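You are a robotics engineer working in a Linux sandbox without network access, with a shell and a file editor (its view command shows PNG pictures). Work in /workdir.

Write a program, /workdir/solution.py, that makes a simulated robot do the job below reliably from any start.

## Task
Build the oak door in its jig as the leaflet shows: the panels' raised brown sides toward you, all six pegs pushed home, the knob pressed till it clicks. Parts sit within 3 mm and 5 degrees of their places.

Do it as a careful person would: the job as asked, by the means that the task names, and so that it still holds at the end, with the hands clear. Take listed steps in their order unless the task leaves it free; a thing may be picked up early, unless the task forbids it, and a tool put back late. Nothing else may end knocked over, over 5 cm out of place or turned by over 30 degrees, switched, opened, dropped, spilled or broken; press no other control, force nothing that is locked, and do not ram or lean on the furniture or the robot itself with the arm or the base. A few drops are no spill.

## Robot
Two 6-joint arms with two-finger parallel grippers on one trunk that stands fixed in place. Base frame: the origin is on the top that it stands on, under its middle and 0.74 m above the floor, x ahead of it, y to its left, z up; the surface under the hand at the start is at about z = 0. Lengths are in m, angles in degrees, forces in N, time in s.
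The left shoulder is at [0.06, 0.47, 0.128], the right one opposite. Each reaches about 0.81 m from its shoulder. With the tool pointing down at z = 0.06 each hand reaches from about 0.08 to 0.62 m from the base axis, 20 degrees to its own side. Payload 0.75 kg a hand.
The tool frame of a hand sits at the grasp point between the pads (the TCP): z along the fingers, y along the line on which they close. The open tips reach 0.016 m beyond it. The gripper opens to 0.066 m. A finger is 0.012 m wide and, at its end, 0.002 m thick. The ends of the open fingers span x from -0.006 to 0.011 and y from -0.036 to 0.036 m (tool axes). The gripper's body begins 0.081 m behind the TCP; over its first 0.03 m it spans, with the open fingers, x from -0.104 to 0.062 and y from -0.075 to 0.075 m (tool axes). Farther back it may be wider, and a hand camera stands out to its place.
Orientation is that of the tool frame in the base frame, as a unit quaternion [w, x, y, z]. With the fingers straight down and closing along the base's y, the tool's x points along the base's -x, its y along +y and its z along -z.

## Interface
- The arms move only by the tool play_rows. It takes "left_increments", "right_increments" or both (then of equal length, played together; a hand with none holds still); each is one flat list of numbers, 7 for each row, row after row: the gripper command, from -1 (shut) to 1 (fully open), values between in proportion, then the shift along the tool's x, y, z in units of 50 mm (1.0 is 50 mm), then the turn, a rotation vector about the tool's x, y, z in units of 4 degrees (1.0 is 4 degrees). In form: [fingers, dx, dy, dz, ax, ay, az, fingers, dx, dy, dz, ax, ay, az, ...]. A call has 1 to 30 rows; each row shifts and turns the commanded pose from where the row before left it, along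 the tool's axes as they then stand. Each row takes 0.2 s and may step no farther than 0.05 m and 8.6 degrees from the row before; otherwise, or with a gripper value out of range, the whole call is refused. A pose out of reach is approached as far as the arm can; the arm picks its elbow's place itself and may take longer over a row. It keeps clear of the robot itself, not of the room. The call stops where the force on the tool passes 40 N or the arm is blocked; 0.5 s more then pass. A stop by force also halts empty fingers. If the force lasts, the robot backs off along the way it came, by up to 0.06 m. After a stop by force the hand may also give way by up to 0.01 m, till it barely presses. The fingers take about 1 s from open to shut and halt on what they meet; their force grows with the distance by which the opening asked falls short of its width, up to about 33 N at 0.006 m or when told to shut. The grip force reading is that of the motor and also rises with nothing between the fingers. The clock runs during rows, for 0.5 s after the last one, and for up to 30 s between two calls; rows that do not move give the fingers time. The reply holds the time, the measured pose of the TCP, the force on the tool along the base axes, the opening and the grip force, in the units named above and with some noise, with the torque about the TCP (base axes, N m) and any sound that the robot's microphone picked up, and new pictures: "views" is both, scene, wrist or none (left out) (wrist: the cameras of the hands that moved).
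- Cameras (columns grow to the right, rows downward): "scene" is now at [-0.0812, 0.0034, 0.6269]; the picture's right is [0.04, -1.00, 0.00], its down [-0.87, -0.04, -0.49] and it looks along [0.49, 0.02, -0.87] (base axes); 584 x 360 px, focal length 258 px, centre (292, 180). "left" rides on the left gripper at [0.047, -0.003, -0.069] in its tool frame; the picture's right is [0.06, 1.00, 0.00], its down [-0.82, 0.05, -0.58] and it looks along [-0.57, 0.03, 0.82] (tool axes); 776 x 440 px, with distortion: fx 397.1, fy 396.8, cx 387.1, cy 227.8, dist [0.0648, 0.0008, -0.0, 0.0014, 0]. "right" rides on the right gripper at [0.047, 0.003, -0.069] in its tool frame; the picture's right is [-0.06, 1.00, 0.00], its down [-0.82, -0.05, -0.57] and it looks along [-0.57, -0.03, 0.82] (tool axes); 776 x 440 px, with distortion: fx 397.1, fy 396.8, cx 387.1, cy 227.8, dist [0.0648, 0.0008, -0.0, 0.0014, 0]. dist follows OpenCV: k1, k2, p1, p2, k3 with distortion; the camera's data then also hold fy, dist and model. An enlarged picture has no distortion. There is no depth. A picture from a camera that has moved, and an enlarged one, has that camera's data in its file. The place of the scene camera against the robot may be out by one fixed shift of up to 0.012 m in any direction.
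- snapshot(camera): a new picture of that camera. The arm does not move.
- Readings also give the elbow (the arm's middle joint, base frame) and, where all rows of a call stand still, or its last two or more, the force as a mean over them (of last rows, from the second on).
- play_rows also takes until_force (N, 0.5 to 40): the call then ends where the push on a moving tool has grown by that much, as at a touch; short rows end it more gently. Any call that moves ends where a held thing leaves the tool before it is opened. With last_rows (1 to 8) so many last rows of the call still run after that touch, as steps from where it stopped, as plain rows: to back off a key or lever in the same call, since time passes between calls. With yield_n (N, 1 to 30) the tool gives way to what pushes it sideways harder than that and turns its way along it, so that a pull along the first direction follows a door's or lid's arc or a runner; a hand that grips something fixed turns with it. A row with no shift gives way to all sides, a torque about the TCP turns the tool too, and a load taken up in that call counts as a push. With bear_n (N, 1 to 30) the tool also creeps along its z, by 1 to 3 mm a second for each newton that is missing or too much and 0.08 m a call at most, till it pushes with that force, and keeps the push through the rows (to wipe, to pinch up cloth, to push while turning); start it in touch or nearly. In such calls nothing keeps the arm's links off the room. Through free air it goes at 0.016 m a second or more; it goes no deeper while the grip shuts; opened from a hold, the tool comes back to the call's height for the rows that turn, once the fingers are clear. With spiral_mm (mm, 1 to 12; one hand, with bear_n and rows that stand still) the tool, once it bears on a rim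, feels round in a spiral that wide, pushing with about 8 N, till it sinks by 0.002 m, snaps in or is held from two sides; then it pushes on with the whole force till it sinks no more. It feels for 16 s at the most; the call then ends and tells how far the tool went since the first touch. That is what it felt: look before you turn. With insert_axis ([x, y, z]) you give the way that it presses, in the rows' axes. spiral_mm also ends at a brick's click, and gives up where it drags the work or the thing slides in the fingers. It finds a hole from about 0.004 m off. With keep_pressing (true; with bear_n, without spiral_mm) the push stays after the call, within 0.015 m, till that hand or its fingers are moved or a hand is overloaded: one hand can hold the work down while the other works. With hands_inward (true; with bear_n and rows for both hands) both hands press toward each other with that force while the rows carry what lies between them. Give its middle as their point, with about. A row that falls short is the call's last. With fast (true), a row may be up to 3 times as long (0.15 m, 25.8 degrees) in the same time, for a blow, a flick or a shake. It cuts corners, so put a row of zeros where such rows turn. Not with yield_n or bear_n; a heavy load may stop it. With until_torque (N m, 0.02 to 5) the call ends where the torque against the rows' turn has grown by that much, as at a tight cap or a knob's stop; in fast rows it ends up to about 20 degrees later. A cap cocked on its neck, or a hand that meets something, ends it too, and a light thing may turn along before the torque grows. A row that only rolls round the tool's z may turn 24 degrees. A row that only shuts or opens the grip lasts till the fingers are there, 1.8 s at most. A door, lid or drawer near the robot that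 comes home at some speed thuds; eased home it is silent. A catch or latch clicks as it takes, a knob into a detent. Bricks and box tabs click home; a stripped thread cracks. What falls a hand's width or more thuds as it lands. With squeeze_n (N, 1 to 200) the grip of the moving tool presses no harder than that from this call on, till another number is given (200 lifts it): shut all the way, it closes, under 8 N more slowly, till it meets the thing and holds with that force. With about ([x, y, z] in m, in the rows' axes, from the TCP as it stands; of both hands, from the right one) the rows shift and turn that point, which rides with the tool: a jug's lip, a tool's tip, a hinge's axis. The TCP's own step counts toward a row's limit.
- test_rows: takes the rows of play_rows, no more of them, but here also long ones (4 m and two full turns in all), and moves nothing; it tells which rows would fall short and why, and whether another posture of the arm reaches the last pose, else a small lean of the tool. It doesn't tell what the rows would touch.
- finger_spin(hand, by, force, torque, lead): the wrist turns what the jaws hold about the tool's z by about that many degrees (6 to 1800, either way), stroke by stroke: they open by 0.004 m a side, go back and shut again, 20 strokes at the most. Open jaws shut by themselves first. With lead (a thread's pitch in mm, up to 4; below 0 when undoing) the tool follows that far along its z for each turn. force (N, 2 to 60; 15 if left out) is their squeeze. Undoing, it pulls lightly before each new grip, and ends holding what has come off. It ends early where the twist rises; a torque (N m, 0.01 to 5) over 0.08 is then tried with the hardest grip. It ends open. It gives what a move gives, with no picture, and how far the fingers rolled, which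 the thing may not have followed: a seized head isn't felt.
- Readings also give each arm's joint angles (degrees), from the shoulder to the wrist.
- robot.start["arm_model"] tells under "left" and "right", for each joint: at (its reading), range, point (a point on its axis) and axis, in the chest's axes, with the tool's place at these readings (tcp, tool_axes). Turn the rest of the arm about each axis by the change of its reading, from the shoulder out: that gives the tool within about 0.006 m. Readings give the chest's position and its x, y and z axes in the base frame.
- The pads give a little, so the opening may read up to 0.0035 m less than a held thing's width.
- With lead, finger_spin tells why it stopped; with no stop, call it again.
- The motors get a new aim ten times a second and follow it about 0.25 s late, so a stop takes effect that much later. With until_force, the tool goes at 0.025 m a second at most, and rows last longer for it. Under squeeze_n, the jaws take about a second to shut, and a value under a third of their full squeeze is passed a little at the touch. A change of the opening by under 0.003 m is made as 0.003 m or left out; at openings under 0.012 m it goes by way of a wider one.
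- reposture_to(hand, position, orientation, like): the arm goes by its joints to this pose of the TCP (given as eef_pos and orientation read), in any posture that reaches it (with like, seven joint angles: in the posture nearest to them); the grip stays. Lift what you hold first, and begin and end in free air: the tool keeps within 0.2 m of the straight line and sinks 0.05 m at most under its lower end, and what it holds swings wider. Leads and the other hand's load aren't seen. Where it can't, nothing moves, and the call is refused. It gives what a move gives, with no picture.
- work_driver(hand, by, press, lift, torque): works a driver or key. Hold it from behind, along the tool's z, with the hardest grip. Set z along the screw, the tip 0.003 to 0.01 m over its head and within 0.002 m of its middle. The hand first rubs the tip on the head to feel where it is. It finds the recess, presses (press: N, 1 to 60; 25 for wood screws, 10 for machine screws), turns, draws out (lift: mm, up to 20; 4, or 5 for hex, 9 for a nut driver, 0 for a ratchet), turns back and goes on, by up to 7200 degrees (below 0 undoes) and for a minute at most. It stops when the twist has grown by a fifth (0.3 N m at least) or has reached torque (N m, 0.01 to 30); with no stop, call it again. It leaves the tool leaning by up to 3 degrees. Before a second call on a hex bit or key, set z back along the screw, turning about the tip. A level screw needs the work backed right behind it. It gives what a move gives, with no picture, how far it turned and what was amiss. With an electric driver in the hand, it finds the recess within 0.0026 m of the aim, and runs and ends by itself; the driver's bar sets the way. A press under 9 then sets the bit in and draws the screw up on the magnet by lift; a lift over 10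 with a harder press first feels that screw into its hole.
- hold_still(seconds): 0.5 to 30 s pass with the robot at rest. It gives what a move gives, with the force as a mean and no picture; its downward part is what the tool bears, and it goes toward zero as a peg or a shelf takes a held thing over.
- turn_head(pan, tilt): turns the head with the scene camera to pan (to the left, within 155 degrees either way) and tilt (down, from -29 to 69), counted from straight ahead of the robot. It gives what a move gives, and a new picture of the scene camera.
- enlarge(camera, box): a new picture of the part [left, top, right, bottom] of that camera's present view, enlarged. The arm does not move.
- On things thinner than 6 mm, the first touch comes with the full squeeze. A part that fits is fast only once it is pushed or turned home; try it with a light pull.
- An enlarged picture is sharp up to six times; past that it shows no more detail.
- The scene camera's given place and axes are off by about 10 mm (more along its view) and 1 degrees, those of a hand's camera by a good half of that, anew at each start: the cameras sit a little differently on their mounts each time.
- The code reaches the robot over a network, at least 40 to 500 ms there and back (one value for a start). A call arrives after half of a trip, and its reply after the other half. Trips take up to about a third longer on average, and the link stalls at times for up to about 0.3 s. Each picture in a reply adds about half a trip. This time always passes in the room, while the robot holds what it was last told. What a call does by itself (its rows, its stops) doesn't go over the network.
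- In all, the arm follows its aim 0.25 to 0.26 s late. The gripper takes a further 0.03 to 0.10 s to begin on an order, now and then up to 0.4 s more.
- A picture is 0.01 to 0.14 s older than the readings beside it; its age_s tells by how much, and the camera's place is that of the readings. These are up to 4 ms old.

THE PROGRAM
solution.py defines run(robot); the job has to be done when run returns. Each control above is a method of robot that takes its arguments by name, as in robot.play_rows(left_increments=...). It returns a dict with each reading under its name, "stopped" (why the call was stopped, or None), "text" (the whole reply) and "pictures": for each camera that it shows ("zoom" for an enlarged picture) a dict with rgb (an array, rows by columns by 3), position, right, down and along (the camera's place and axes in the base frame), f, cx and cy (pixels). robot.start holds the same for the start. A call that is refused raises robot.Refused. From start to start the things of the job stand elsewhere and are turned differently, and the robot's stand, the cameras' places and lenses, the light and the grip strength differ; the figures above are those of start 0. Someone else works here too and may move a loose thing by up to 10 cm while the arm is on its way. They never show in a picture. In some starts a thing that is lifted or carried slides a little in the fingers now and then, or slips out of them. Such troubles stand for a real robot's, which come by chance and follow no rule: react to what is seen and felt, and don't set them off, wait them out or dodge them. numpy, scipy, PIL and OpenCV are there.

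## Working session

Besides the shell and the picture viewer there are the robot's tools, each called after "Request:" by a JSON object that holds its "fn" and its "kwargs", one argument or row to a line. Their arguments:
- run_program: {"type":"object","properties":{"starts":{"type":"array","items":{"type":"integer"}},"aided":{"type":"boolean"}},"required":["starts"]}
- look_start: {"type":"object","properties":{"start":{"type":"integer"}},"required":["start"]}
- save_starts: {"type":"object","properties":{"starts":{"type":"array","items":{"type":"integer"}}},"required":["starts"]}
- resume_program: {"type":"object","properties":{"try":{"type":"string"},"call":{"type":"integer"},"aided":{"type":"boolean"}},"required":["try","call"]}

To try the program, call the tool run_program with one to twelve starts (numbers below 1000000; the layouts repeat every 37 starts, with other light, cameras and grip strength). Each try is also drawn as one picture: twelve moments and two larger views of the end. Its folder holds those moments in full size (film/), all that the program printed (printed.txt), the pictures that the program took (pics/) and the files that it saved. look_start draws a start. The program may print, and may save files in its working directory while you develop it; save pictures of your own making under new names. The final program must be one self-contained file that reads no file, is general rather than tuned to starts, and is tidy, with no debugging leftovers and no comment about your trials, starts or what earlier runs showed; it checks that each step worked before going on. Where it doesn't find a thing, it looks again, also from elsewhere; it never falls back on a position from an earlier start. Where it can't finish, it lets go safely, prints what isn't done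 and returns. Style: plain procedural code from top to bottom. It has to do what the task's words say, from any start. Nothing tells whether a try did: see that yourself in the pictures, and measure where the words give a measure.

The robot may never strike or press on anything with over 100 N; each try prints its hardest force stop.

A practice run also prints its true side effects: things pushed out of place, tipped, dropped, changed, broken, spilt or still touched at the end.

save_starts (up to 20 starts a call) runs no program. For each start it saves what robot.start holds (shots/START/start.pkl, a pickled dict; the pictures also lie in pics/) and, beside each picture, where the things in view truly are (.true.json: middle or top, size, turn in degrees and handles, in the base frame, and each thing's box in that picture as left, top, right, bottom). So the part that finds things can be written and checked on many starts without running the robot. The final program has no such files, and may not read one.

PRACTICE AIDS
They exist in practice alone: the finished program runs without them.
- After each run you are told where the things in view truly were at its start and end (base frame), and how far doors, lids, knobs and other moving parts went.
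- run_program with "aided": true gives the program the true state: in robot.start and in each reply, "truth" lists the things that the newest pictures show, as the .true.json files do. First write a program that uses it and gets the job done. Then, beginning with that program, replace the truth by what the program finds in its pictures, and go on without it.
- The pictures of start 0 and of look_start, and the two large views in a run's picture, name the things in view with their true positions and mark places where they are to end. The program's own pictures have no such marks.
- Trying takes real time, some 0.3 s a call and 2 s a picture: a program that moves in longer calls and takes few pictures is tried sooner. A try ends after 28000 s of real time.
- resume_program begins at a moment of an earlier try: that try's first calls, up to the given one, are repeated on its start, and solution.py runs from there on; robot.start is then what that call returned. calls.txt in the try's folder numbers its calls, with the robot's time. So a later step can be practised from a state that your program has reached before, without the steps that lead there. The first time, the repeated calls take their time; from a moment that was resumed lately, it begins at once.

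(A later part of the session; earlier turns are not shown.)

```bash
cd /workdir && cat src/l_grip.py src/m_take.py
```

```text
# ---------------------------------------------------------------- choosing grips
# A grip is a pose of the tool in a part's axes. A seat is where a part is to go, and the straight way into it.

TIP = np.array([3.4, 0, 16.5]) * MM
ROLLS = [pose(rotation=rot(EX * angle * DEG)) for angle in range(0, 360, 15)]


def grips_at(middle, closing, angles, beyond, width, opening, worth=0.0):
    """Grips that close along that axis on the middle (mm), with the tips beyond it; angle 0 points down the part's z."""
    zero = -EZ if closing != 2 else EY
    grips = []
    for angle in angles:
        along = rot(np.eye(3)[closing] * angle * DEG) @ zero
        for sign in (1, -1):
            G = frame((0, 0, 0), sign * np.eye(3)[closing], along)
            G[:3, 3] = np.array(middle) * MM + beyond * MM * along - G[:3, :3] @ TIP
            grips.append(Record(pose=G, closing=closing, middle=np.array(middle) * MM, width=width * MM, opening=opening * MM,
                                worth=worth))
    return grips


def grips_of(kind):
    round_about, grips = range(0, 360, 15), []
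    if kind == "rail":
        for z in (-45, -30, -15, 0, 15, 30, 45):
            for angles, beyond in (((75, 90, 105, 255, 270, 285), 6), ((45, 60, 120, 135, 225, 240, 300, 315), 4.6)):
                grips += grips_at((0, 0, z), 1, angles, beyond, 45, 66, -abs(z) / 100)
            grips += grips_at((0, 0, z), 1, (15, 30, 150, 165, 195, 210, 330, 345), 8, 45, 66, -0.3 - abs(z) / 100)
            grips += grips_at((0, 0, z), 0, round_about, 8, 19, 40, -abs(z) / 100)
    if kind == "stile":
        for y in (-60, -45, -30, -15, 0, 15, 30, 45, 60):
            grips += grips_at((0, y, 5), 0, range(-50, 51, 10), 7, 19, 40, -(y / 35) ** 2)
            grips += grips_at((0, y, 0), 2, (45, 60, 90, 120, 135, 225, 240, 270, 300, 315), 5, 45, 66, -1 - (y / 35) ** 2)
    if kind == "panel":
        for y in (-27, -14, 0, 14, 27):
            grips += grips_at((-1.5, y, 35), 0, range(-80, 81, 8), 6, 14, 36, -abs(y) / 60)
    if kind == "peg":
        grips += grips_at((-10, 0, 0), 1, range(15, -91, -8), 3.5, 15, 30)
    if kind == "knob":
        grips += grips_at((-19, 0, 0), 1, range(15, -91, -8), 4.5, 25.4, 42)
    return grips


GRIPS = {kind: grips_of(kind) for kind in ("rail", "stile", "panel", "peg", "knob")}


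def likenesses(part):
    """The turns of a part, in its own axes, that its grips don't cover and that leave it looking the same."""
    return ROLLS if part.kind in ("peg", "knob") else [np.eye(4)]


def seat_of(poses, axis, depth, name, worth=0.0):
    """depth: how far the part goes along the axis from where it first meets others."""
    return Record(poses=poses, axis=np.array(axis, float), depth=depth, name=name, worth=worth)


def ease(arm, q):
    """0 where the arm moves freely at this posture, and less toward its joints' ends, its full stretch and a straight wrist."""
    return -(max(0, 1 - joint_room(q) / (20 * DEG)) ** 2 + max(0, 1 - (q[2] - JOINT_LOW[2]) / (25 * DEG)) ** 2
             + max(0, 1 - (q[4] - JOINT_LOW[4]) / (25 * DEG)) ** 2)


def stations(arm, poses):
    """The joint sets at these tool poses, if straight ways lead from each to the next."""
    sets = []
    for T in poses:
        q = posture(arm.build, T, 3 * DEG)
        if q is None or (sets and np.abs(q - sets[-1]).max() > 70 * DEG):
            return None
        sets.append(q)
    return sets


def backed(T, by):
    return T @ pose((0, 0, -by))


def stand_off(part):
    return 0.06 if part.kind == "panel" else 0.045


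def way_out(cell, part):
    """The shift that takes the part clear of what it lies on or in."""
    T = place(part)
    boxes = boxes_of([t for t in scene_of(cell) if t is not part])
    points = apply(T, part.skin)
    if part.kind in ("peg", "knob") and T[2, 3] > 0.02 and abs(T[2, 0]) < 0.3:
        return -T[:3, 0] * (part.shape.high[0] + 0.006)
    best = None
    sides = [np.zeros(3)] + [rot_z(a * DEG) @ EX * lean for lean in (0.35, 0.9) for a in range(0, 360, 45)]
    for side in sides:
        heights = np.array([2, 5, 9, 14, 20, 27, 35, 45, 56]) * MM
        gaps = np.array([box_gaps(boxes, points + unit(EZ + side) * h, 0.02) for h in heights])
        sunk = (np.minimum(box_gaps(boxes, points, 0.02), 0) - gaps).max()
        clear = np.flatnonzero((gaps.min(1) > 0.008) & (heights > 0.025))
        k = clear[0] if len(clear) else -1
        merit = -max(sunk, 0.3 * MM) / MM - 0.3 * norm(side) + min(gaps[k].min(), 0.008) / 0.008
        if best is None or merit > best[0]:
            best = merit, unit(EZ + side) * heights[k]
    return best[1]


def hand_spaces(cell, arm, part, at, spare):
    """For each opening that the part's grips use: the space with the part at that pose."""
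    other = other_arm(cell, arm)
    things = [t for t in scene_of(cell) + (other.parts if travel(other.q, PARK[other.hand]) < 0.05 else []) if t is not part]
    things.append(thing(part.name, part.shape, at))
    things += [t for t in cell.ghosts if norm(place(t)[:3, 3] - at[:3, 3]) > 0.01]
    return {g.opening: space_of(arm.build, things, min(g.opening, g.width + spare))
            for g in {g.opening: g for g in part.grips}.values()}


def approach_merit(arm, space, T, back, shift):
    """How good it is to come straight to the tool pose from behind, and to move from it by the shift; or None."""
    sets = stations(arm, [backed(T, back), T, shifted(T, shift)])
    if sets is None:
        return None
    room = clearance(space, sets[1], 0.07)
    if room < 1.2 * MM or min(clearance(space, q, 0.07) for q in (sets[0], sets[2], (sets[0] + sets[1]) / 2, (sets[1] + sets[2]) / 2)) < 1.5 * MM:
        return None
    return min(room, 0.005) / 0.008 + min(ease(arm, q) for q in sets)


def takings(cell, arm, part, at, shift, grips):
    """For each of the grips (by index) that can take the part from the pose: its merit and the part's pose to use."""
    spaces, found = hand_spaces(cell, arm, part, at, 1.0), {}
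    for k in grips:
        g = part.grips[k]
        for S in likenesses(part):
            T = at @ S @ g.pose
            merit = approach_merit(arm, spaces[g.opening], T, stand_off(part), shift) if T[2, 2] < 0.3 else None
            if merit is not None:
                merit += g.worth - 0.8 * abs(T[2, 1])
                if k not in found or merit > found[k].merit:
                    found[k] = Record(merit=merit, likeness=S)
    return found


def puttings(cell, arm, part, seats, grips):
    """For each of the grips (by index) that can put the part into a seat: its merit, that seat and the part's pose."""
    found = {}
    for seat in seats:
        for P in seat.poses:
            spaces = hand_spaces(cell, arm, part, P, 0.01)
            for k in grips:
                g = part.grips[k]
                for S in likenesses(part):
                    T = P @ S @ g.pose
                    shift = -seat.axis * (seat.depth + 0.012)
                    merit = approach_merit(arm, spaces[g.opening], T, stand_off(part) * 0.7, shift) if T[2, 2] < 0.3 else None
                    if merit is not None:
                        merit += seat.worth + g.worth + seat_worth(part, seat, P @ S, T)
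                        if k not in found or merit > found[k].merit:
                            found[k] = Record(merit=merit, seat=seat, pose=P @ S)
    return found


def seat_worth(part, seat, P, T):
    """A rail is best held low and with the camera above the fingers, so that it sees the tenon go in."""
    if part.kind == "rail" and seat.name != "table":
        return -(apply(T, TIP)[2] - P[2, 3]) / 0.04 + T[2, 0]
    return 0.0


def direct_plans(cell, part, seats):
    """For each arm: the grips that take the part from where it is, and those that put it into a seat."""
    part.grips, holder = list(GRIPS[part.kind]), holder_of(cell, part)
    if holder:
        part.grips.append(Record(**{**vars(holder.hold), "pose": inv(part.local), "worth": 0.0}))
        takes = {holder.hand: {len(part.grips) - 1: Record(merit=1.0, likeness=np.eye(4))}, OTHER[holder.hand]: {}}
    else:
        shift = way_out(cell, part)
        takes = {hand: takings(cell, arm, part, place(part), shift, range(len(part.grips))) for hand, arm in cell.arms.items()}
    return takes, {hand: puttings(cell, arm, part, seats, range(len(part.grips))) for hand, arm in cell.arms.items()}


def holder_of(cell, part):
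    return next((arm for arm in cell.arms.values() if arm.load is part), None)


def best_pair(takes, puts):
    """The best of the grips that are in both: its merit and index."""
    return max([(take.merit + puts[k].merit, k) for k, take in takes.items() if k in puts], default=(-np.inf, None))


def best_few(found, count):
    """The best half of that many grips, and as many others spread over the rest."""
    order = sorted(found, key=lambda k: -found[k].merit)
    rest = order[count // 2:]
    return order[:count // 2] + rest[::max(1, 2 * len(rest) // count)]


def table_seats(cell, part, count):
    """Random free places on the table where the part can rest."""
    faces = {"rail": [rot_y(90 * DEG), rot_y(-90 * DEG), rot(EX * 90 * DEG), rot(EX * -90 * DEG)],
             "stile": [np.eye(3)]}.get(part.kind, [np.eye(3)])
    boxes = boxes_of([t for t in scene_of(cell) + cell.ghosts if t is not part])
    seats = []
    for _ in range(count * 30):
        face = cell.random.integers(len(faces))
        R = rot_z(cell.random.uniform(0, 2 * math.pi)) @ faces[face]
        P = pose((cell.random.uniform(0.1, 0.55), cell.random.normal() * 0.17, -(part.skin @ R[2]).min()), R)
        if box_gaps(boxes, apply(P, part.skin) * (1, 1, 0) + 0.02 * EZ, 0.03).min() > 0.018:
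            seats.append(seat_of([P], -EZ, 0.015, "table", -0.5 * (face > 1)))
            if len(seats) == count:
                break
    return seats


def table_plan(cell, part, takes, puts):
    """The best way to lay the part down where a hand can take it on to its seat; failing that, just to lay it down."""
    best = None
    for seat in table_seats(cell, part, 120):
        P = seat.poses[0]
        onward = max(best_pair(takings(cell, arm, part, P, 0.03 * EZ, best_few(puts[hand], 12)), puts[hand])[0]
                     for hand, arm in cell.arms.items())
        onward = max(onward, -9 - 5 * norm(P[:2, 3] - (0.25, 0)))
        for hand, arm in cell.arms.items():
            if best is None or onward + 1.4 > best.merit:
                lays = puttings(cell, arm, part, [seat], best_few(takes[hand], 16))
                merit, k = best_pair(takes[hand], lays)
                if k is not None and (best is None or merit + onward > best.merit):
                    best = Record(merit=merit + onward, arm=arm, grip=part.grips[k], take=takes[hand][k], put=lays[k], meeting=None)
    return best


def hands_apart(first, second):
    """The least gap between a hand that holds with the first grip and one that comes to the second, as either backs off."""
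    parts = [(PALM, 0)] + [(s, side) for side in (-1, 1) for s in FINGERS[side]]
    boxes = boxes_of([thing("", s, pose((0, side * first.opening / 2, 1))) for s, side in parts if s is PALM])
    own, balls = hand_balls(first.width + 0.005), hand_balls(second.opening)
    gaps = []
    for A, B in ((first.pose, second.pose), (backed(first.pose, 0.03), second.pose), (first.pose, backed(second.pose, 0.03))):
        points = apply(inv(A) @ B, balls[:, :3])
        gaps += [(norm_rows(points[:, None] - own[:, :3]) - own[:, 3] - balls[:, 3:]).min(),
                 (box_gaps(boxes, points + EZ, 0.1) - balls[:, 3]).min()]
    return min(gaps)


def passing_plan(cell, part, takes, puts):
    """The best way to pass the part in the air from a hand that can take it to one that can seat it."""
    grips, best = part.grips, None
    pairs = sorted(((takes[hand][a].merit + puts[OTHER[hand]][b].merit, hand, a, b) for hand in HANDS
                    for a in best_few(takes[hand], 80) for b in best_few(puts[OTHER[hand]], 24)), reverse=True)
    pairs = itertools.islice((p for p in pairs if hands_apart(grips[p[2]], grips[p[3]]) > 0.006), 25)
    things = [t for t in scene_of(cell) if t is not part]
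    for merit, hand, a, b in pairs:
        giver, taker = cell.arms[hand], cell.arms[OTHER[hand]]
        for _ in range(60):
            P = pose(cell.random.uniform((0.2, -0.15, 0.25), (0.45, 0.15, 0.38)),
                     rot(cell.random.normal(size=3) * cell.random.choice([0.25, 1.0])))
            sets = [stations(arm, [P @ g.pose, backed(P @ g.pose, stand_off(part))]) for arm, g in ((giver, grips[a]), (taker, grips[b]))]
            if None in sets:
                continue
            total = merit + min(ease(giver, q) for pair in sets for q in pair) - 0.3 * norm(rotvec(P))
            if best is not None and total < best.merit:
                continue
            held = apply(inv(grips[a].pose), part.skin)
            limbs = [limb_balls(chain(arm.build, pair[0])[1]) for arm, pair in zip((giver, taker), sets)]
            if (all(clearance(space_of(arm.build, things, OPEN, held if arm is giver else None), q) > 0.03
                    for arm, pair in zip((giver, taker), sets) for q in pair)
                    and norm_rows(limbs[0][:, None, :3] - limbs[1][:, :3]).min() > 0.14):
                best = Record(merit=total, arm=giver, grip=grips[a], take=takes[hand][a], meeting=P, second=grips[b],
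                              put=puts[taker.hand][b])
    return best


# ---------------------------------------------------------------- taking a part and carrying it

def is_round(part):
    return part.kind in ("peg", "knob")


def fit_part(cell, part, views, spread, least=0.5):
    """Fit the part near where it is thought to be; it stays there if the views don't show it."""
    before, size = part.local, norm(part.shape.high - part.shape.low)
    spread = spread * ((1, 1, 1, 0, 1, 1) if is_round(part) else 1)
    swing = spread[:3].max() + spread[3:].max() * min(size, 0.12) / 4
    reach = int(np.clip(max(2 * swing * v.f / norm(place(v.camera)[:3, 3] - place(part)[:3, 3]) for v in views), 8, 70))
    result = fit(views, [part], scene_of(cell), [(part, spread)], (reach, 20, 8, 4) if reach > 36 else (reach, 8, 4), 3 if is_round(part) else 6)
    log("  fit", part.name, round(result.overall, 2), result.total, mm(gap(before, part.local)), "sd", mm(np.sqrt(np.diag(result.covariance))))
    if result.overall > least and result.total >= 20:
        return result.overall
    part.local = before
    return 0.0


def refit(cell, part, views, shift, turn):
    """Fit a resting part, which is least likely to be off in height."""
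    return fit_part(cell, part, views, slack(np.where(np.abs(place(part)[2, :3]) > 0.9, shift / 3, shift), turn))


def hold_slack(arm, shift, turn):
    """How far the load may have moved in the fingers: hardly along their line, and mostly round it."""
    along = np.arange(3) == arm.hold.closing
    return slack(np.where(along, min(shift / 2.5, 0.8), shift), np.where(along, turn, min(turn / 2.5, 1.6)))


def unload(arm, lost):
    part, arm.load = arm.load, None
    if part.parent is arm.tool:
        attach(part, None)
        part.lost = lost


def check_hold(arm):
    if arm.load and abs(arm.opening - arm.hold.width + 1.0 * MM) > 4.5 * MM:
        name = arm.load.name
        unload(arm, True)
        raise Setback("the %s is not between the fingers" % name)


def sight_load(cell, arm, mates=None, shift=2.0, turn=4.0):
    """Find the load in the hand; with mates, as it lies against them and the fixtures round them."""
    check_hold(arm)
    part, views = arm.load, [look(cell, arm)]
    if not is_round(part):
        views.append(head_look(cell, place(part)[:3, 3] - 0.04 * EZ, 2.0 if part.kind == "stile" else 3.0))
    before = part.local
    share = fit_part(cell, part, views, hold_slack(arm, shift, turn), 0.4)
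    if share < 0.6:
        first, part.local = part.local, before
        if fit_part(cell, part, views, hold_slack(arm, 7, 14), share + 0.08 if share else 0.45):
            share = fit_part(cell, part, views, hold_slack(arm, 2, 4), 0.4)
        else:
            part.local = first
    if share and mates is not None:
        W = arm.wrist.local
        fit(views, [part] + mates + cell.fixtures, scene_of(cell), [(arm.wrist, slack(0.6, 0.15)), (part, hold_slack(arm, 0.8, 1.5))], (5, 4), 5)
        T = place(part)
        log("  wrist", mm(gap(W, arm.wrist.local)))
        arm.wrist.local = W
        put(part, T)
    snap(views, cell)
    return share


def shut_on(cell, arm, part, g):
    set_fingers(cell, arm, 0)
    log("  shut", arm.opening / MM)
    T = inv(place(arm.tool)) @ place(part)
    line = T[:3, g.closing] * np.sign(T[1, g.closing])
    middle = apply(T, g.middle)
    T = shifted(turned_about(T, middle, np.cross(line, EY)), -middle[1] * EY)
    arm.load, arm.hold, part.parent, part.local, part.steady = part, g, arm.tool, T, False
    check_hold(arm)


def reach_in(cell, arm, part, g, likeness):
    """Bring the open fingers round the part, looking at it on the way."""
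    arm.grip = 2 * g.opening / OPEN - 1
    goal = posture(arm.build, backed(place(part) @ likeness @ g.pose, stand_off(part)))
    if goal is None:
        raise Setback("the %s is out of reach" % part.name)
    travel_to(cell, arm, goal)
    for back in (stand_off(part), 0.02, 0):
        if back < stand_off(part):
            T = backed(place(part) @ likeness @ g.pose, back)
            slide(cell, arm, T, free=back > 0)
            home_in(cell, arm, T, near=1.5 * MM, tries=2)
        view = look(cell, arm)
        if not refit(cell, part, [view], *((2.5, 2.5) if back == stand_off(part) else (1.0, 1.0))):
            snap([view], cell)
            part.lost = holder_of(cell, part) is None
            slide(cell, arm, backed(place(arm.tool), stand_off(part) - back), free=False)
            raise Setback("the %s is not where it was" % part.name)
    snap([view], cell)
    log("  at grip", mm(gap(place(arm.tool), place(part) @ likeness @ g.pose)))


def take(cell, arm, part, g, likeness):
    reach_in(cell, arm, part, g, likeness)
    put(part, place(part) @ likeness)
    shift = way_out(cell, part)
    shut_on(cell, arm, part, g)
    slide(cell, arm, shifted(place(arm.tool), shift), 0.008, free=False)
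    sight_load(cell, arm)


def tool_for(arm, P):
    """The tool's pose at which its load is at P."""
    return P @ inv(arm.load.local)


def carry_to(cell, arm, P, mates=None):
    goal = posture(arm.build, tool_for(arm, P))
    if goal is None:
        raise Setback("the %s can't be brought to its place with this hold" % arm.load.name)
    travel_to(cell, arm, goal)
    if not sight_load(cell, arm, mates):
        raise Setback("the %s can't be made out in the hand" % arm.load.name)


def let_go(cell, arm):
    """Open the fingers a little and draw them back."""
    back = stand_off(arm.load) * 0.7
    set_fingers(cell, arm, min(arm.hold.opening, arm.hold.width + 0.01))
    unload(arm, False)
    slide(cell, arm, backed(place(arm.tool), back), free=False)


def lay_down(cell, arm, P):
    part = arm.load
    carry_to(cell, arm, shifted(P, 0.025 * EZ))
    slide(cell, arm, tool_for(arm, shifted(P, 0.004 * EZ)), 0.008)
    slide(cell, arm, tool_for(arm, shifted(P, -0.001 * EZ)), 0.003, free=False)
    let_go(cell, arm)
    put(part, P)
    view = look(cell, arm)
    part.lost = not refit(cell, part, [view], 3, 5)
    snap([view], cell)


def pass_on(cell, giver, plan):
    part, taker = giver.load, other_arm(cell, giver)
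    carry_to(cell, giver, plan.meeting)
    reach_in(cell, taker, part, plan.second, np.eye(4))
    shut_on(cell, taker, part, plan.second)
    set_fingers(cell, giver, giver.hold.opening)
    giver.load = None
    slide(cell, giver, backed(place(giver.tool), stand_off(part)), free=False)
    park(cell, giver)
    sight_load(cell, taker)


def best_plan(cell, part, seats):
    """The best way to get the part toward a seat: straight there, or by way of the table or the other hand."""
    takes, puts = direct_plans(cell, part, seats)
    (merit, k), hand = max(((best_pair(takes[hand], puts[hand]), hand) for hand in HANDS), key=lambda pair: pair[0][0])
    plans = []
    if k is not None:
        plans.append(Record(merit=merit + 2, arm=cell.arms[hand], grip=part.grips[k], take=takes[hand][k], put=puts[hand][k], meeting=None))
    if merit < max([p.merit for found in puts.values() for p in found.values()], default=0) - 1.2:
        plans.append(None if part.kind == "panel" else table_plan(cell, part, takes, puts))
        plans.append(passing_plan(cell, part, takes, puts) if part.kind in ("panel", "stile") else None)
    return max((p for p in plans if p), key=lambda p: p.merit, default=None)


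def carry_out(cell, part, plan):
    """Gives the arm that then holds the part, if it is not laid down."""
    log("PLAN", part.name, plan.arm.hand, plan.put.seat.name, plan.meeting is not None, plan.merit, "grip", plan.grip.closing, plan.grip.middle / MM, "tool z", (plan.put.pose @ plan.grip.pose)[:3, 2])
    if plan.arm.load is not part:
        take(cell, plan.arm, part, plan.grip, plan.take.likeness)
    if plan.meeting is not None:
        pass_on(cell, plan.arm, plan)
    elif plan.put.seat.name == "table":
        lay_down(cell, plan.arm, plan.put.pose)
    return holder_of(cell, part)


def park_free_arms(cell):
    for arm in cell.arms.values():
        if arm.load is None:
            park(cell, arm)
```

```bash
cd /workdir && cat src/n_seat.py src/o_door.py dev/exp1.py dev/util.py dev/selfc.py build.py; cat lib.py
```

```text
# ---------------------------------------------------------------- putting a part into its seat

def nose_of(part, P, axis):
    """The middle of the part's leading end."""
    return P[:3, 3] + axis * (part.skin @ P[:3, :3].T @ axis).max()


def way_left(part, seat, P):
    return float((P[:3, 3] - place(part)[:3, 3]) @ seat.axis)


def line_up(cell, arm, seat, P, left, mates):
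    """Bring the load onto the line into its seat, that far from home."""
    start = shifted(P, -seat.axis * left)
    slide(cell, arm, tool_for(arm, start), 0.008, free=left > seat.depth)
    sight_load(cell, arm, mates, 1.0, 2.0)
    if left > seat.depth:
        home_in(cell, arm, tool_for(arm, start), nose_of(arm.load, start, seat.axis), 0.6 * MM, 3)
    log(" lined up", mm(gap(start, place(arm.load))))


def sink(cell, arm, seat, P):
    """Step the load toward home till it is there or hardly gains any more. Gives the way that is left."""
    part = arm.load
    while True:
        left = way_left(part, seat, P)
        step = min(0.004 if seat.depth - left < 0.014 else 0.012 if part.kind == "panel" else 0.006, left + 0.002)
        slide(cell, arm, tool_for(arm, shifted(P, seat.axis * (step - left))), 0.006, free=False)
        check_hold(arm)
        gain = left - way_left(part, seat, P)
        log(" sink", (left - gain) / MM, mm(gap(P, place(part))), "F", arm.force)
        if gain < 0.3 * step or left - gain < 0.5 * MM:
            return left - gain


def seated_fit(cell, arm, part, seat, P):
    """Look how a part that is let go lies in its seat. Gives the way that it has left to go, or None."""
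    views = [look(cell, arm), head_look(cell, P[:3, 3], 2.0 if part.kind == "stile" else 6.0 if is_round(part) else 3.0)]
    along = np.abs(seat.axis @ P[:3, :3]) > 0.9
    best, released = (0.0, None), place(part)
    for T in [P] + ([released, nudged(P, gap(P, released) / 2)] if way_left(part, seat, P) > 3 * MM else []):
        put(part, T)
        share = fit_part(cell, part, views, slack(np.where(along, 2.5, 0.8), 1.2))
        if share > best[0]:
            best = share, place(part)
    put(part, released if best[1] is None else best[1])
    snap(views, cell)
    log(" seated", best[0], mm(gap(P, place(part))))
    return None if best[1] is None else float(((apply(P, part.skin) - apply(place(part), part.skin)) @ seat.axis).max())


def ease_home(cell, arm, seat, P, mates):
    """Lower a part that slides home; where it binds, loosen the fingers so that its own weight sets it right."""
    part, g = arm.load, arm.hold
    left = seat.depth + 2.5 * MM
    for aside in (0, 0, 1.5, -1.5, 0, 3, -3, 0):
        line_up(cell, arm, seat, shifted(P, P[:3, 0] * aside * MM * (left > seat.depth)), left, mates)
        left = sink(cell, arm, seat, shifted(P, P[:3, 0] * aside * MM * (left > seat.depth)))
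        if left > 1.5 * MM:
            sight_load(cell, arm, mates, 1.5, 3.0)
            left = way_left(part, seat, P)
        off = nose_of(part, place(part), seat.axis) - nose_of(part, shifted(P, -seat.axis * left), seat.axis)
        log(" stopped", left / MM, off / MM)
        if left > min(seat.depth - 5 * MM, 0.03) or (left > 10 * MM and norm(off) > 1.8 * MM):
            left = seat.depth + 2.5 * MM if left > seat.depth - 0.012 else left + 0.008
            continue
        set_fingers(cell, arm, g.width + 0.003)
        unload(arm, False)
        left = seated_fit(cell, arm, part, seat, P)
        if left is None or left < 1.8 * MM:
            arm.load = part
            return let_go(cell, arm)
        shut_on(cell, arm, part, g)
        left = min(left + 0.005, seat.depth - 0.006)
    slide(cell, arm, tool_for(arm, shifted(P, -seat.axis * (seat.depth + 0.012))), 0.008, free=False)
    raise Setback("the %s won't go home" % part.name)


def push_home(cell, arm, seat, P, mates):
    """Push a peg or the knob into its hole."""
    part = arm.load
    for up, aside in ((0, 0), (0, 0), (1, 0), (-1, 0), (0, 1), (0, -1)):
        aim = shifted(P, (0, aside * 1.5 * MM, up * 1.5 * MM))
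        line_up(cell, arm, seat, aim, seat.depth + 2.5 * MM, mates)
        left = sink(cell, arm, seat, aim)
        if left < seat.depth - 4 * MM:
            for more in (6, 9, 12, 15):
                slide(cell, arm, tool_for(arm, shifted(P, seat.axis * (more * MM - way_left(part, seat, P)))), 0.006, free=False)
                log(" push", more, mm(gap(P, place(part))), "F", arm.force)
            follow(cell, arm, [arm.q], free=False)
            sight_load(cell, arm, mates, 1.5, 3.0)
            log(" pushed", mm(gap(P, place(part))))
            return let_go(cell, arm)
    raise Setback("the %s won't enter its hole" % part.name)


def seat_part(cell, part, seats, mates):
    for _ in range(4):
        park_free_arms(cell)
        if part.lost:
            raise Setback("the %s has moved" % part.name)
        plan = best_plan(cell, part, seats)
        if plan is None:
            break
        arm = carry_out(cell, part, plan)
        if arm:
            seat, P = plan.put.seat, plan.put.pose
            carry_to(cell, arm, shifted(P, -seat.axis * (seat.depth + 0.012)), mates)
            (push_home if is_round(part) else ease_home)(cell, arm, seat, P, mates)
            left = seated_fit(cell, arm, part, seat, P)
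            if left is None or left > 2.5 * MM:
                part.lost = left is None
                raise Setback("the %s is not home" % part.name)
            part.done = part.steady = True
            return
    raise Setback("no hand can bring the %s to its place" % part.name)


# ---------------------------------------------------------------- the door

def lower_pose(cell):
    """Where the plain stile is, or is to be."""
    return place(cell.lower) if cell.lower.done else place(cell.jig) @ pose((0, 0, 0.0345))


def door_axes(cell):
    """The plain stile's middle with the jig's axes."""
    return pose(lower_pose(cell)[:3, 3], place(cell.jig)[:3, :3])


def free_seats(parts, seats):
    return [seat for seat in seats if not any(p.done and norm(place(p)[:3, 3] - seat.poses[0][:3, 3]) < 0.02 for p in parts)]


def seats_for(cell, part):
    """The seats that are open to the part, and the parts that it is to meet there."""
    D = door_axes(cell)
    if part is cell.lower:
        return [seat_of([D, D @ HALF_TURNS[2]], -EZ, 0.032, "jig")], []
    if part.kind == "rail":
        seats = [seat_of([D @ pose((0, end * RAIL_PITCH, 0.085)) @ S for S in [np.eye(4)] + HALF_TURNS
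                          if end == 0 or S[1, 1] * part.grooves[0] == -end], -EZ, 0.028, "mortise")
                 for end in ((0,) if len(part.grooves) == 2 else (-1, 1))]
        return free_seats(cell.rails, seats), [cell.lower]
    if part.kind == "panel":
        return free_seats(cell.panels, [seat_of([D @ pose((0, y, 0.085))], -EZ, 0.133, "bay") for y in BAYS[::-1]])[:1], cell.rails
    if part is cell.upper:
        return [seat_of([D @ pose((0, 0, 0.17))], -EZ, 0.028, "top")], cell.rails + cell.panels
    U = pose(place(cell.upper)[:3, 3], D[:3, :3])
    if part.kind == "peg":
        seats = [seat_of([T @ pose((-0.0095, end * RAIL_PITCH, z))], EX, 0.024, "hole") for T, z in ((D, 0.0055), (U, -0.0055)) for end in (-1, 0, 1)]
        return free_seats(cell.pegs, seats), [cell.lower, cell.upper] + cell.rails
    return [seat_of([U @ pose((-0.0095, -0.08, 0.0025))], EX, 0.010, "hole")], [cell.upper] + cell.rails


def lies_on(upper, lower):
    """Whether lifting the lower part would meet the upper one."""
    boxes, points = boxes_of([upper]), apply(place(lower), surface_points(lower.shape, 0.004))
    boxes.middles[0, 2] = -2
    return min(box_gaps(boxes, points + h * EZ, 0.02).min() for h in (0.006, 0.012, 0.02, 0.03)) < -1.5 * MM


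def clear_the_way(cell):
    """Lay aside, topmost first, each rail that is in the way or would be out of reach once the others stand."""
    D = door_axes(cell)
    ghosts = [thing("", PLAIN_STILE, D)] + [thing("", RAILS[()], D @ pose((0, end * RAIL_PITCH, 0.085))) for end in (-1, 0, 1)]
    settled = []
    for _ in range(9):
        loose = [r for r in cell.rails if not r.done and all(r is not s for s in settled)]
        if not loose:
            return
        park_free_arms(cell)
        loose.sort(key=lambda r: (r is not cell.arms["left"].load and r is not cell.arms["right"].load,
                                  any(lies_on(other, r) for other in loose if other is not r), -place(r)[2, 3]))
        for rail in loose:
            seats = seats_for(cell, rail)[0]
            aside = place(rail)[2, 3] > 0.0125 or (not cell.lower.done and lies_on(rail, cell.lower))
            cell.ghosts = ghosts
            plan = None if aside else best_plan(cell, rail, seats)
            if plan and plan.put.seat.name != "table":
                settled.append(rail)
                break
            cell.ghosts = []
            takes = direct_plans(cell, rail, [])[0]
            cell.ghosts = ghosts
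            plan = table_plan(cell, rail, takes, direct_plans(cell, rail, seats)[1])
            cell.ghosts = []
            if plan:
                carry_out(cell, rail, plan)
                if rail.lost:
                    raise Setback("the %s has moved" % rail.name)
                break
        cell.ghosts = []


def recover(cell):
    """After a setback: free the hands of what they don't hold, and find again whatever has moved."""
    for arm in cell.arms.values():
        try:
            if arm.load:
                set_fingers(cell, arm, 0)
                check_hold(arm)
        except Setback:
            pass
        if arm.load is None and arm.opening < 0.01:
            set_fingers(cell, arm, 0.025)
    lost = [(part, place(part)[:3, 3]) for part in cell.parts if part.lost]
    for part, _ in lost:
        put(part, pose((0, 0, -1)))
        part.done = part.steady = False
    if lost:
        park_free_arms(cell)
        views = [frozen(v) for v in table_views(cell)]
    for part, near in lost:
        if not find_loose(cell, part, views, near):
            raise Setback("the %s is nowhere to be seen" % part.name)
        part.lost = False
        if part.kind == "rail":
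            read_grooves(cell, [part], views)


def next_part(cell):
    held = [arm.load for arm in cell.arms.values() if arm.load]
    for group in ([cell.lower], cell.rails, cell.panels, [cell.upper], cell.pegs, [cell.knob]):
        waiting = [part for part in group if not part.done]
        if waiting:
            return next((part for part in waiting if any(part is h for h in held)), waiting[0])
    return None
def startup(robot):
    cell=new_cell(robot)
    for arm in cell.arms.values(): draw_back(cell,arm)
    r=robot.turn_head(pan=0,tilt=56);cell.head=node(camera_pose(r['pictures']['scene']))
    ov=head_view(cell);ok,views=find_kit(cell,ov);lf=find_leaflet(cell,ov,views);fill_racks(cell)
    log('kit',ok,cell.kit.local[:3,3]/MM,'leaf',cell.leaflet.local[:3,3]/MM,lf.overall)
    views=[frozen(v) for v in views]
    for arm in cell.arms.values(): views+=calibrate(cell,arm);park(cell,arm)
    for p in cell.parts:
        if not refit(cell,p,best_views(p,scene_of(cell),views,5) or views[:1],6 if p.kind=='stile' else 1.5,1) and p.kind=='stile': find_loose(cell,p,views)
    for k in range(3):
        r=new_part(cell,'rail','rail %d'%(k+1),RAILS[()],0.07,pose((0,0,-1)));cell.rails.append(r);log('found',find_loose(cell,r,views))
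    read_grooves(cell,cell.rails,views)
    return cell
def steps(cell):
    fails=0
    while next_part(cell) and fails<4:
        try:
            if fails: recover(cell)
            part=next_part(cell)
            if part is cell.lower: clear_the_way(cell)
            seat_part(cell,part,*seats_for(cell,part));checkpoint(cell,part.name.replace(' ',''));fails=0
        except Setback as s: log('SETBACK',s);fails+=1
    park_free_arms(cell)
def run(robot):
  try:
    robot=Counted(robot)
    if 'STATE' in globals(): cell=restore(robot,STATE)
    else: cell=startup(robot);checkpoint(cell,'start')
    steps(cell);checkpoint(cell,'end')
  except Exception: log(traceback.format_exc()[-900:]);checkpoint(cell,'fail')
import pickle,traceback,time,zlib,base64
def dump(name,**what):
    robot=what['cell'].robot;what['cell'].robot=None
    vs=[v for k,l in what.items() if k.endswith('views') for v in l];old=[v.image for v in vs]
    for v in vs: v.image=v.image if v.image.dtype==np.uint8 else cv2.imencode('.png',np.rint(v.image).astype(np.uint8))[1]
    pickle.dump(what,open(name+'.pkl','wb'))
    for v,o in zip(vs[::-1],old[::-1]): v.image=o
    what['cell'].robot=robot
def undump(path):
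    w=pickle.load(open(path,'rb'))
    for k,l in w.items():
        if k.endswith('views'):
            for v in l:
                if v.image.dtype==np.uint8: v.image=cv2.imdecode(v.image,1).astype(np.float32)
    return w
LOGF=[];DEV=Record(calls=0,t=0,snaps=0,truth={},last=None)
def log(*a):
    if not LOGF: LOGF.append(open('log.txt','a'))
    print('%d/%.0f'%(DEV.calls,DEV.t),*[' '.join('%g'%v for v in np.round(x,2).ravel()).join('[]') if isinstance(x,np.ndarray) else np.round(x,2) if isinstance(x,float) else x for x in a],file=LOGF[0],flush=True)
def mm(g): return np.round(g/slack(1,1),1)
class Counted:
    def __init__(s,r): s.r=r;s.start=r.start;s.Refused=r.Refused
    def __getattr__(s,n):
        def f(**k):
            DEV.calls+=1;o=getattr(s.r,n)(**k);DEV.t=o.get('time',DEV.t);DEV.last=o
            for l in o.get('text','').splitlines():
                if 'sound' in l.lower() or 'hear' in l.lower(): log('   HEARD',l[:100])
            if o.get('stopped'): log('   STOP',o['stopped'])
            return o
        return f
def snap(views,cell):
    """overlay picture for the developer"""
    ims=[]
    for view in views:
        im=np.clip(view.image,0,255).astype(np.uint8)
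        s=edge_samples(view,cell.parts+cell.fixtures,scene_of(cell),5)
        if len(s.owner):
            sc,off=edge_profiles(s,4);ok=(sc*(np.abs(off)<1.5)).max(1)>0.25
            for p,o in zip(s.pixels,ok): cv2.circle(im,tuple(int(round(v*16)) for v in p),14,(0,60,255) if o else (255,0,0),-1,cv2.LINE_AA,4)
        cv2.putText(im,str(DEV.calls),(5,25),0,0.9,(255,255,0),2)
        ims.append(cv2.resize(im,(776,440)))
    for k,im in enumerate(ims): cv2.imwrite('snap%04d.jpg'%(DEV.calls-len(ims)+1+k),im[...,::-1],[1,88])
MOVES=[]
_play=play
def play(cell,arm,commands):
    q0=arm.q;_play(cell,arm,commands);r=DEV.last
    MOVES.append((DEV.calls,arm.hand,q0,arm.q,np.array(commands),np.r_[r[arm.hand+'_ft_force'],r[arm.hand+'_moment']],arm.load.mass if arm.load else 0,dict(arm.lead)))
def checkpoint(cell,name):
    pickle.dump(MOVES,open('moves.pkl','wb'))
    r=cell.robot;cell.robot=None;open('cp_%s_%d.bin'%(name,DEV.calls),'wb').write(zlib.compress(pickle.dumps((cell,{k:dict(p,rgb=np.zeros(p['rgb'].shape,np.uint8)) for k,p in r.start['pictures'].items()}))));cell.robot=r
def restore(robot,blob):
    cell,pics=pickle.loads(zlib.decompress(base64.b64decode(blob)));cell.robot=robot;robot.start=dict(robot.start,pictures=pics);return cell
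from off import *
import re
from scipy.optimize import differential_evolution
R=pickle.load(open('runs/015_start24/tests.pkl','rb'))
ok,bad=[],[]
for h,way,r in R:
    m=re.search(r'fall short: row ([\d, ]+)',r['text']);ks=[int(k)-1 for k in m.group(1).split(',')] if m else []
    if ks: bad.append((h,way[ks[0]]));ok+=[(h,q) for q in way[max(0,ks[0]-3):ks[0]]]
    else: ok+=[(h,way[-1]),(h,way[-6])]
bad+=[('left',np.array(q)*DEG) for q in ([-93,3,147,42,80,75],[-58.5,14,142,51,80,104],[-94,4,146,34,87,84])]
def balls(h,q):
    T,P,_=chain(IDEAL[h],q);b=hand_balls(0.066);p=apply(T,b[:,:3])-SHOULDER[h]*(1,1,0)
    if h=='left': p=p*(1,-1,1)
    return np.column_stack([p,b[:,3]])
O=np.array([balls(*s) for s in ok]);B=np.array([balls(*s) for s in bad]);nf=2*len(FINGER_BALLS)
groups={'fing':range(nf),'palm':range(nf,nf+12),'wrist':range(nf+12,nf+15),'motor':range(nf+15,nf+18),'cam':range(nf+18,nf+20)}
if __name__=='__main__':
  def d(X,idx,H): 
    X=X[:,list(idx)];r=np.hypot(X[...,0],X[...,1]);return (np.hypot(r,np.maximum(X[...,2]-H,0))-X[...,3]).min(1)/MM
  for g,idx in groups.items(): print(g,'ok lowest',np.round(np.sort(d(O,idx,0.12))[[0,1,2,4,8,16,32]]))
  D=np.column_stack([d(B,idx,0.12) for idx in groups.values()])
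  for k in np.argsort(-D[:,1:].min(1))[:16]:
    i=nf+np.argmin(np.hypot(B[k,nf:,0],B[k,nf:,1])-B[k,nf:,3]);print(k,np.round(D[k]),np.round(bad[k][1]/DEG),np.round(B[k,i]/MM))
  print(np.round(np.sort(D[:,1:].min(1))))
import sys,glob
parts=[open(f).read() for f in sorted(glob.glob('/workdir/src/*.py')) if len(sys.argv)==1 or not f.endswith('z_main.py')]
for f in sys.argv[1:]: parts.append('\n'+open(f).read())
open('/workdir/solution.py','w').write(''.join(parts).rstrip()+'\n')
import glob
for _f in sorted(glob.glob('/workdir/src/*.py')):
    exec(compile(open(_f).read(),_f,'exec'))
np.set_printoptions(precision=4,suppress=True,linewidth=170)
def log(*a): pass
def snap(*a): pass
def mm(g): return np.round(g/slack(1,1),1)
```

```bash
cd /workdir && grep -h HEARD runs/01*/log.txt | cut -d' ' -f2- | sort | uniq -c | sort -rn | head -8; grep -n -A22 "PLAN peg 1" runs/014_start18/log.txt | grep -v fit | cut -c1-150 | tail -12; grep -E " push" runs/014_start18/log.txt | head -10 | cut -c1-140; ls runs/014_start18 | grep -v snap; cat dev/mock1.py | cut -c1-200
```

```text
      1    HEARD heard: thud, thud
318-486/936   shut 13.5
323-492/960   wrist [0.2 -0.2 -0 0 -0 -0.1]
326-494/963   wrist [0.2 -0.1 0 0 -0 -0.1]
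327-497/969  lined up [-0.4 -0.2 -0.2 0 0.3 0.1]
328-498/970  sink 22.03 [-22 0.8 -1.6 -0 0.1 -0] F [-0.4 -0.1 -0.9]
329-499/972  sink 18.95 [-19 -0.7 -0.8 -0.2 0.2 -0.3] F [-2 -1.5 -0.7]
330-500/974  sink 16.48 [-16.5 -0.1 -0.4 0.1 -0 -0.2] F [-1.3 1.2 -2.8]
331-501/976  sink 12.2 [-12.2 -0.4 -0.4 -0.1 0 -0.2] F [-0.4 -2.4 -1.7]
332-502/977  sink 8.04 [-8 -0.1 -0.1 -0.1 0.1 -0.1] F [0.7 -3.8 -1.8]
333-503/979  sink 2.39 [-2.4 -0.2 -0.4 0.1 0.2 -0.2] F [0.3 0.2 -2.3]
334-504/981  sink -1.65 [1.7 -0.6 -0.4 -0.1 0 -0.2] F [-0.7 0.1 -1.5]
335-505/983  push 6 [2.2 -1.2 -0.6 -0.1 0.2 -0.3] F [-5.7 -2 1.9]
505/983  push 6 [2.2 -1.2 -0.6 -0.1 0.2 -0.3] F [-5.7 -2 1.9]
506/985  push 9 [2.1 -1.3 -0.5 -0 0.2 -0.4] F [-8.7 5.1 0.7]
507/987  push 12 [2.2 -1.6 -0.5 0 0.3 -0.4] F [-12.2 8.3 2.6]
508/989  push 15 [2.2 -1.6 -0.6 0.3 0.4 -0.5] F [-12.6 6.1 2.5]
510/990  pushed [2.3 -1 -0.5 0.3 0.8 -0.7]
542/1062  push 6 [4.6 -1.2 0 -0.1 -0 -0.3] F [-1 0.5 -1.8]
543/1065  push 9 [10.1 -1.8 0.3 -0.5 0.4 -0.4] F [-2.3 -3.6 4.3]
544/1067  push 12 [11.4 -2.9 0.3 -0.3 1.1 -0.6] F [-12.6 4.6 2.5]
545/1069  push 15 [12 -4 0.7 -0.3 1.5 -1] F [-16.4 6.6 3.8]
547/1070  pushed [10.1 -3.3 0.7 -0.4 1.8 -0.8]
calls.txt
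cp_end_849.bin
cp_knobstile_475.bin
cp_panel1_337.bin
cp_panel2_441.bin
cp_peg1_514.bin
cp_peg2_551.bin
cp_peg3_590.bin
cp_plainstile_95.bin
cp_rail1_133.bin
cp_rail2_173.bin
cp_rail3_237.bin
cp_start_56.bin
film
film.png
log.txt
moves.pkl
pics
printed.txt
solution.py
# kinematic mock with ray-cast pictures
import pickle,json,sys,numpy as np,time,os
g={};exec(open('/workdir/solution.py').read(),g);globals().update(g)
class M:
    class Refused(Exception): pass
    def __init__(s,n):
        s.start=pickle.load(open(f'/workdir/shots/{n}/start.pkl','rb'));tr=s.start['truth']=json.load(open(f'/workdir/shots/{n}/pics/000_scene.true.json'))['things']
        s.c=new_cell(s);s.T={h:read_pose(s.start,h) for h in HANDS};s.op={h:OPEN for h in HANDS};s.t=0;s.calls=0
        k=np.array([t for t in tr if t['name']=='door knob'][0]['centre'])-(0.006,0.403,0.029);k[2]=0
        s.c.kit=node(pose(k));s.c.fixtures=[thing(n,sh,pose(k+at)) for n,(sh,at) in FIXTURES.items()];fill_racks(s.c);s.c.leaflet=thing('l',LEAFLET,pose(k+(0.32,-0.06,0)))
        for i,t in enumerate([t for t in tr if 'rail' in t['name'] and 'stand' not in t['name']]):
            new_part(s.c,'rail','r',RAILS[(-1,1) if 'double' in t['name'] else (1,)],.07,pose((*t['centre'][:2],.0095),rot_z(t['yaw']*DEG)@rot_y(90*DEG)))
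        s.held={}
        s.H=frame((-0.074,0,0.634),(-0.83,0,-0.558),(0.558,0,-0.83))
    def reply(s,**k):
        r=dict(s.start,stopped=None,text='',time=s.t,**k);s.calls+=1
        for h in HANDS:
            q=posture(IDEAL[h],s.T[h],-1);T,P,_=chain(IDEAL[h],q);x,y,z,w=Rotation.from_matrix(T[:3,:3]).as_quat()
            r.update({h+'_eef_pos':T[:3,3],h+'_orientation':[w,x,y,z],h+'_joint angles':np.insert(q*MIRROR[h]/DEG,2,0),h+'_elbow':P[2],h+'_opening':s.op[h]})
        take_readings(s.c,r);return r
    def play_rows(s,views=None,**k):
        for h in HANDS:
            if h+'_increments' in k:
                R=np.reshape(k[h+'_increments'],(-1,7));assert 0<len(R)<=30;s.t+=0.5+0.2*len(R)
                for r in R:
                    assert norm(r[1:4])<=1 and norm(r[4:])*4<=8.6
                    s.T[h]=s.T[h]@pose(r[1:4]*0.05,rot(r[4:]*4*DEG));s.fingers(h,(r[0]+1)/2*OPEN)
        return s.reply()
    def fingers(s,h,op):
        if h in s.held and op>s.op[h]:
            s.reply();p=s.held.pop(h)
            if p.parent is s.c.arms[h].tool: attach(p,None)
        if h not in s.held and op<1e-4:
            s.reply();tip=apply(s.T[h],TIP-(0,0,.004))
            for p in s.c.parts:
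                o=apply(inv(place(p)),tip)
                if np.all((o>p.shape.low-.001)&(o<p.shape.high+.001)):
                    s.held[h]=p;attach(p,s.c.arms[h].tool);s.op[h]=np.ptp(apply(p.local,p.skin)[:,1]) if p.kind in('peg','knob') else (p.shape.high-p.shape.low)[np.abs(p.local[1,:3]).argmax()];break
        if h not in s.held: s.op[h]=op
    def reposture_to(s,hand,position,orientation,like):
        s.T[hand]=read_pose({hand+'_eef_pos':position,hand+'_orientation':orientation},hand);return s.reply()
    def turn_head(s,pan,tilt): return s.reply(pictures={'scene':s.enlarge('scene',[0,0,584,360])['pictures']['zoom']})
    def snapshot(s,camera): return s.reply()
    def enlarge(s,camera,box):
        p=s.start['pictures'][camera];H,W=p['rgb'].shape[:2];z=W/(box[2]-box[0]);C=s.H if camera=='scene' else place(s.c.arms[camera].camera)
        p=dict(position=C[:3,3],right=C[:3,0],down=C[:3,1],along=C[:3,2],f=p['f']*z,cx=(W/2-box[0])*z,cy=(H/2-box[1])*z)
        v=Record(camera=node(C),f=p['f']/2,centre=np.array([p['cx'],p['cy']])/2-.5)
        px=np.array(np.meshgrid(np.arange(W//2),np.arange(H//2))).reshape(2,-1).T
        _,m,n,_=cast(C[:3,3],rays_through(v,px),scene_of(s.c)+robot_of(s.c))
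        p['rgb']=cv2.resize((np.exp(COLOUR[m])*(0.68+0.32*n[:,2:]*np.where(n[:,2:]>0,1,.5))).reshape(H//2,W//2,3),(W,H)).astype(np.uint8)
        return {'pictures':{'zoom':p}}
os.makedirs('/tmp/m',exist_ok=True);os.chdir('/tmp/m')
for n in sys.argv[1:]:
    os.system('rm -f /tmp/m/*');g['LOGF'].clear()
    open('log.txt','w');t=time.time();m=M(int(n));g['run'](m);print(n,m.calls,round(m.t),round(time.time()-t));print(open('log.txt').read()[-700:])
```

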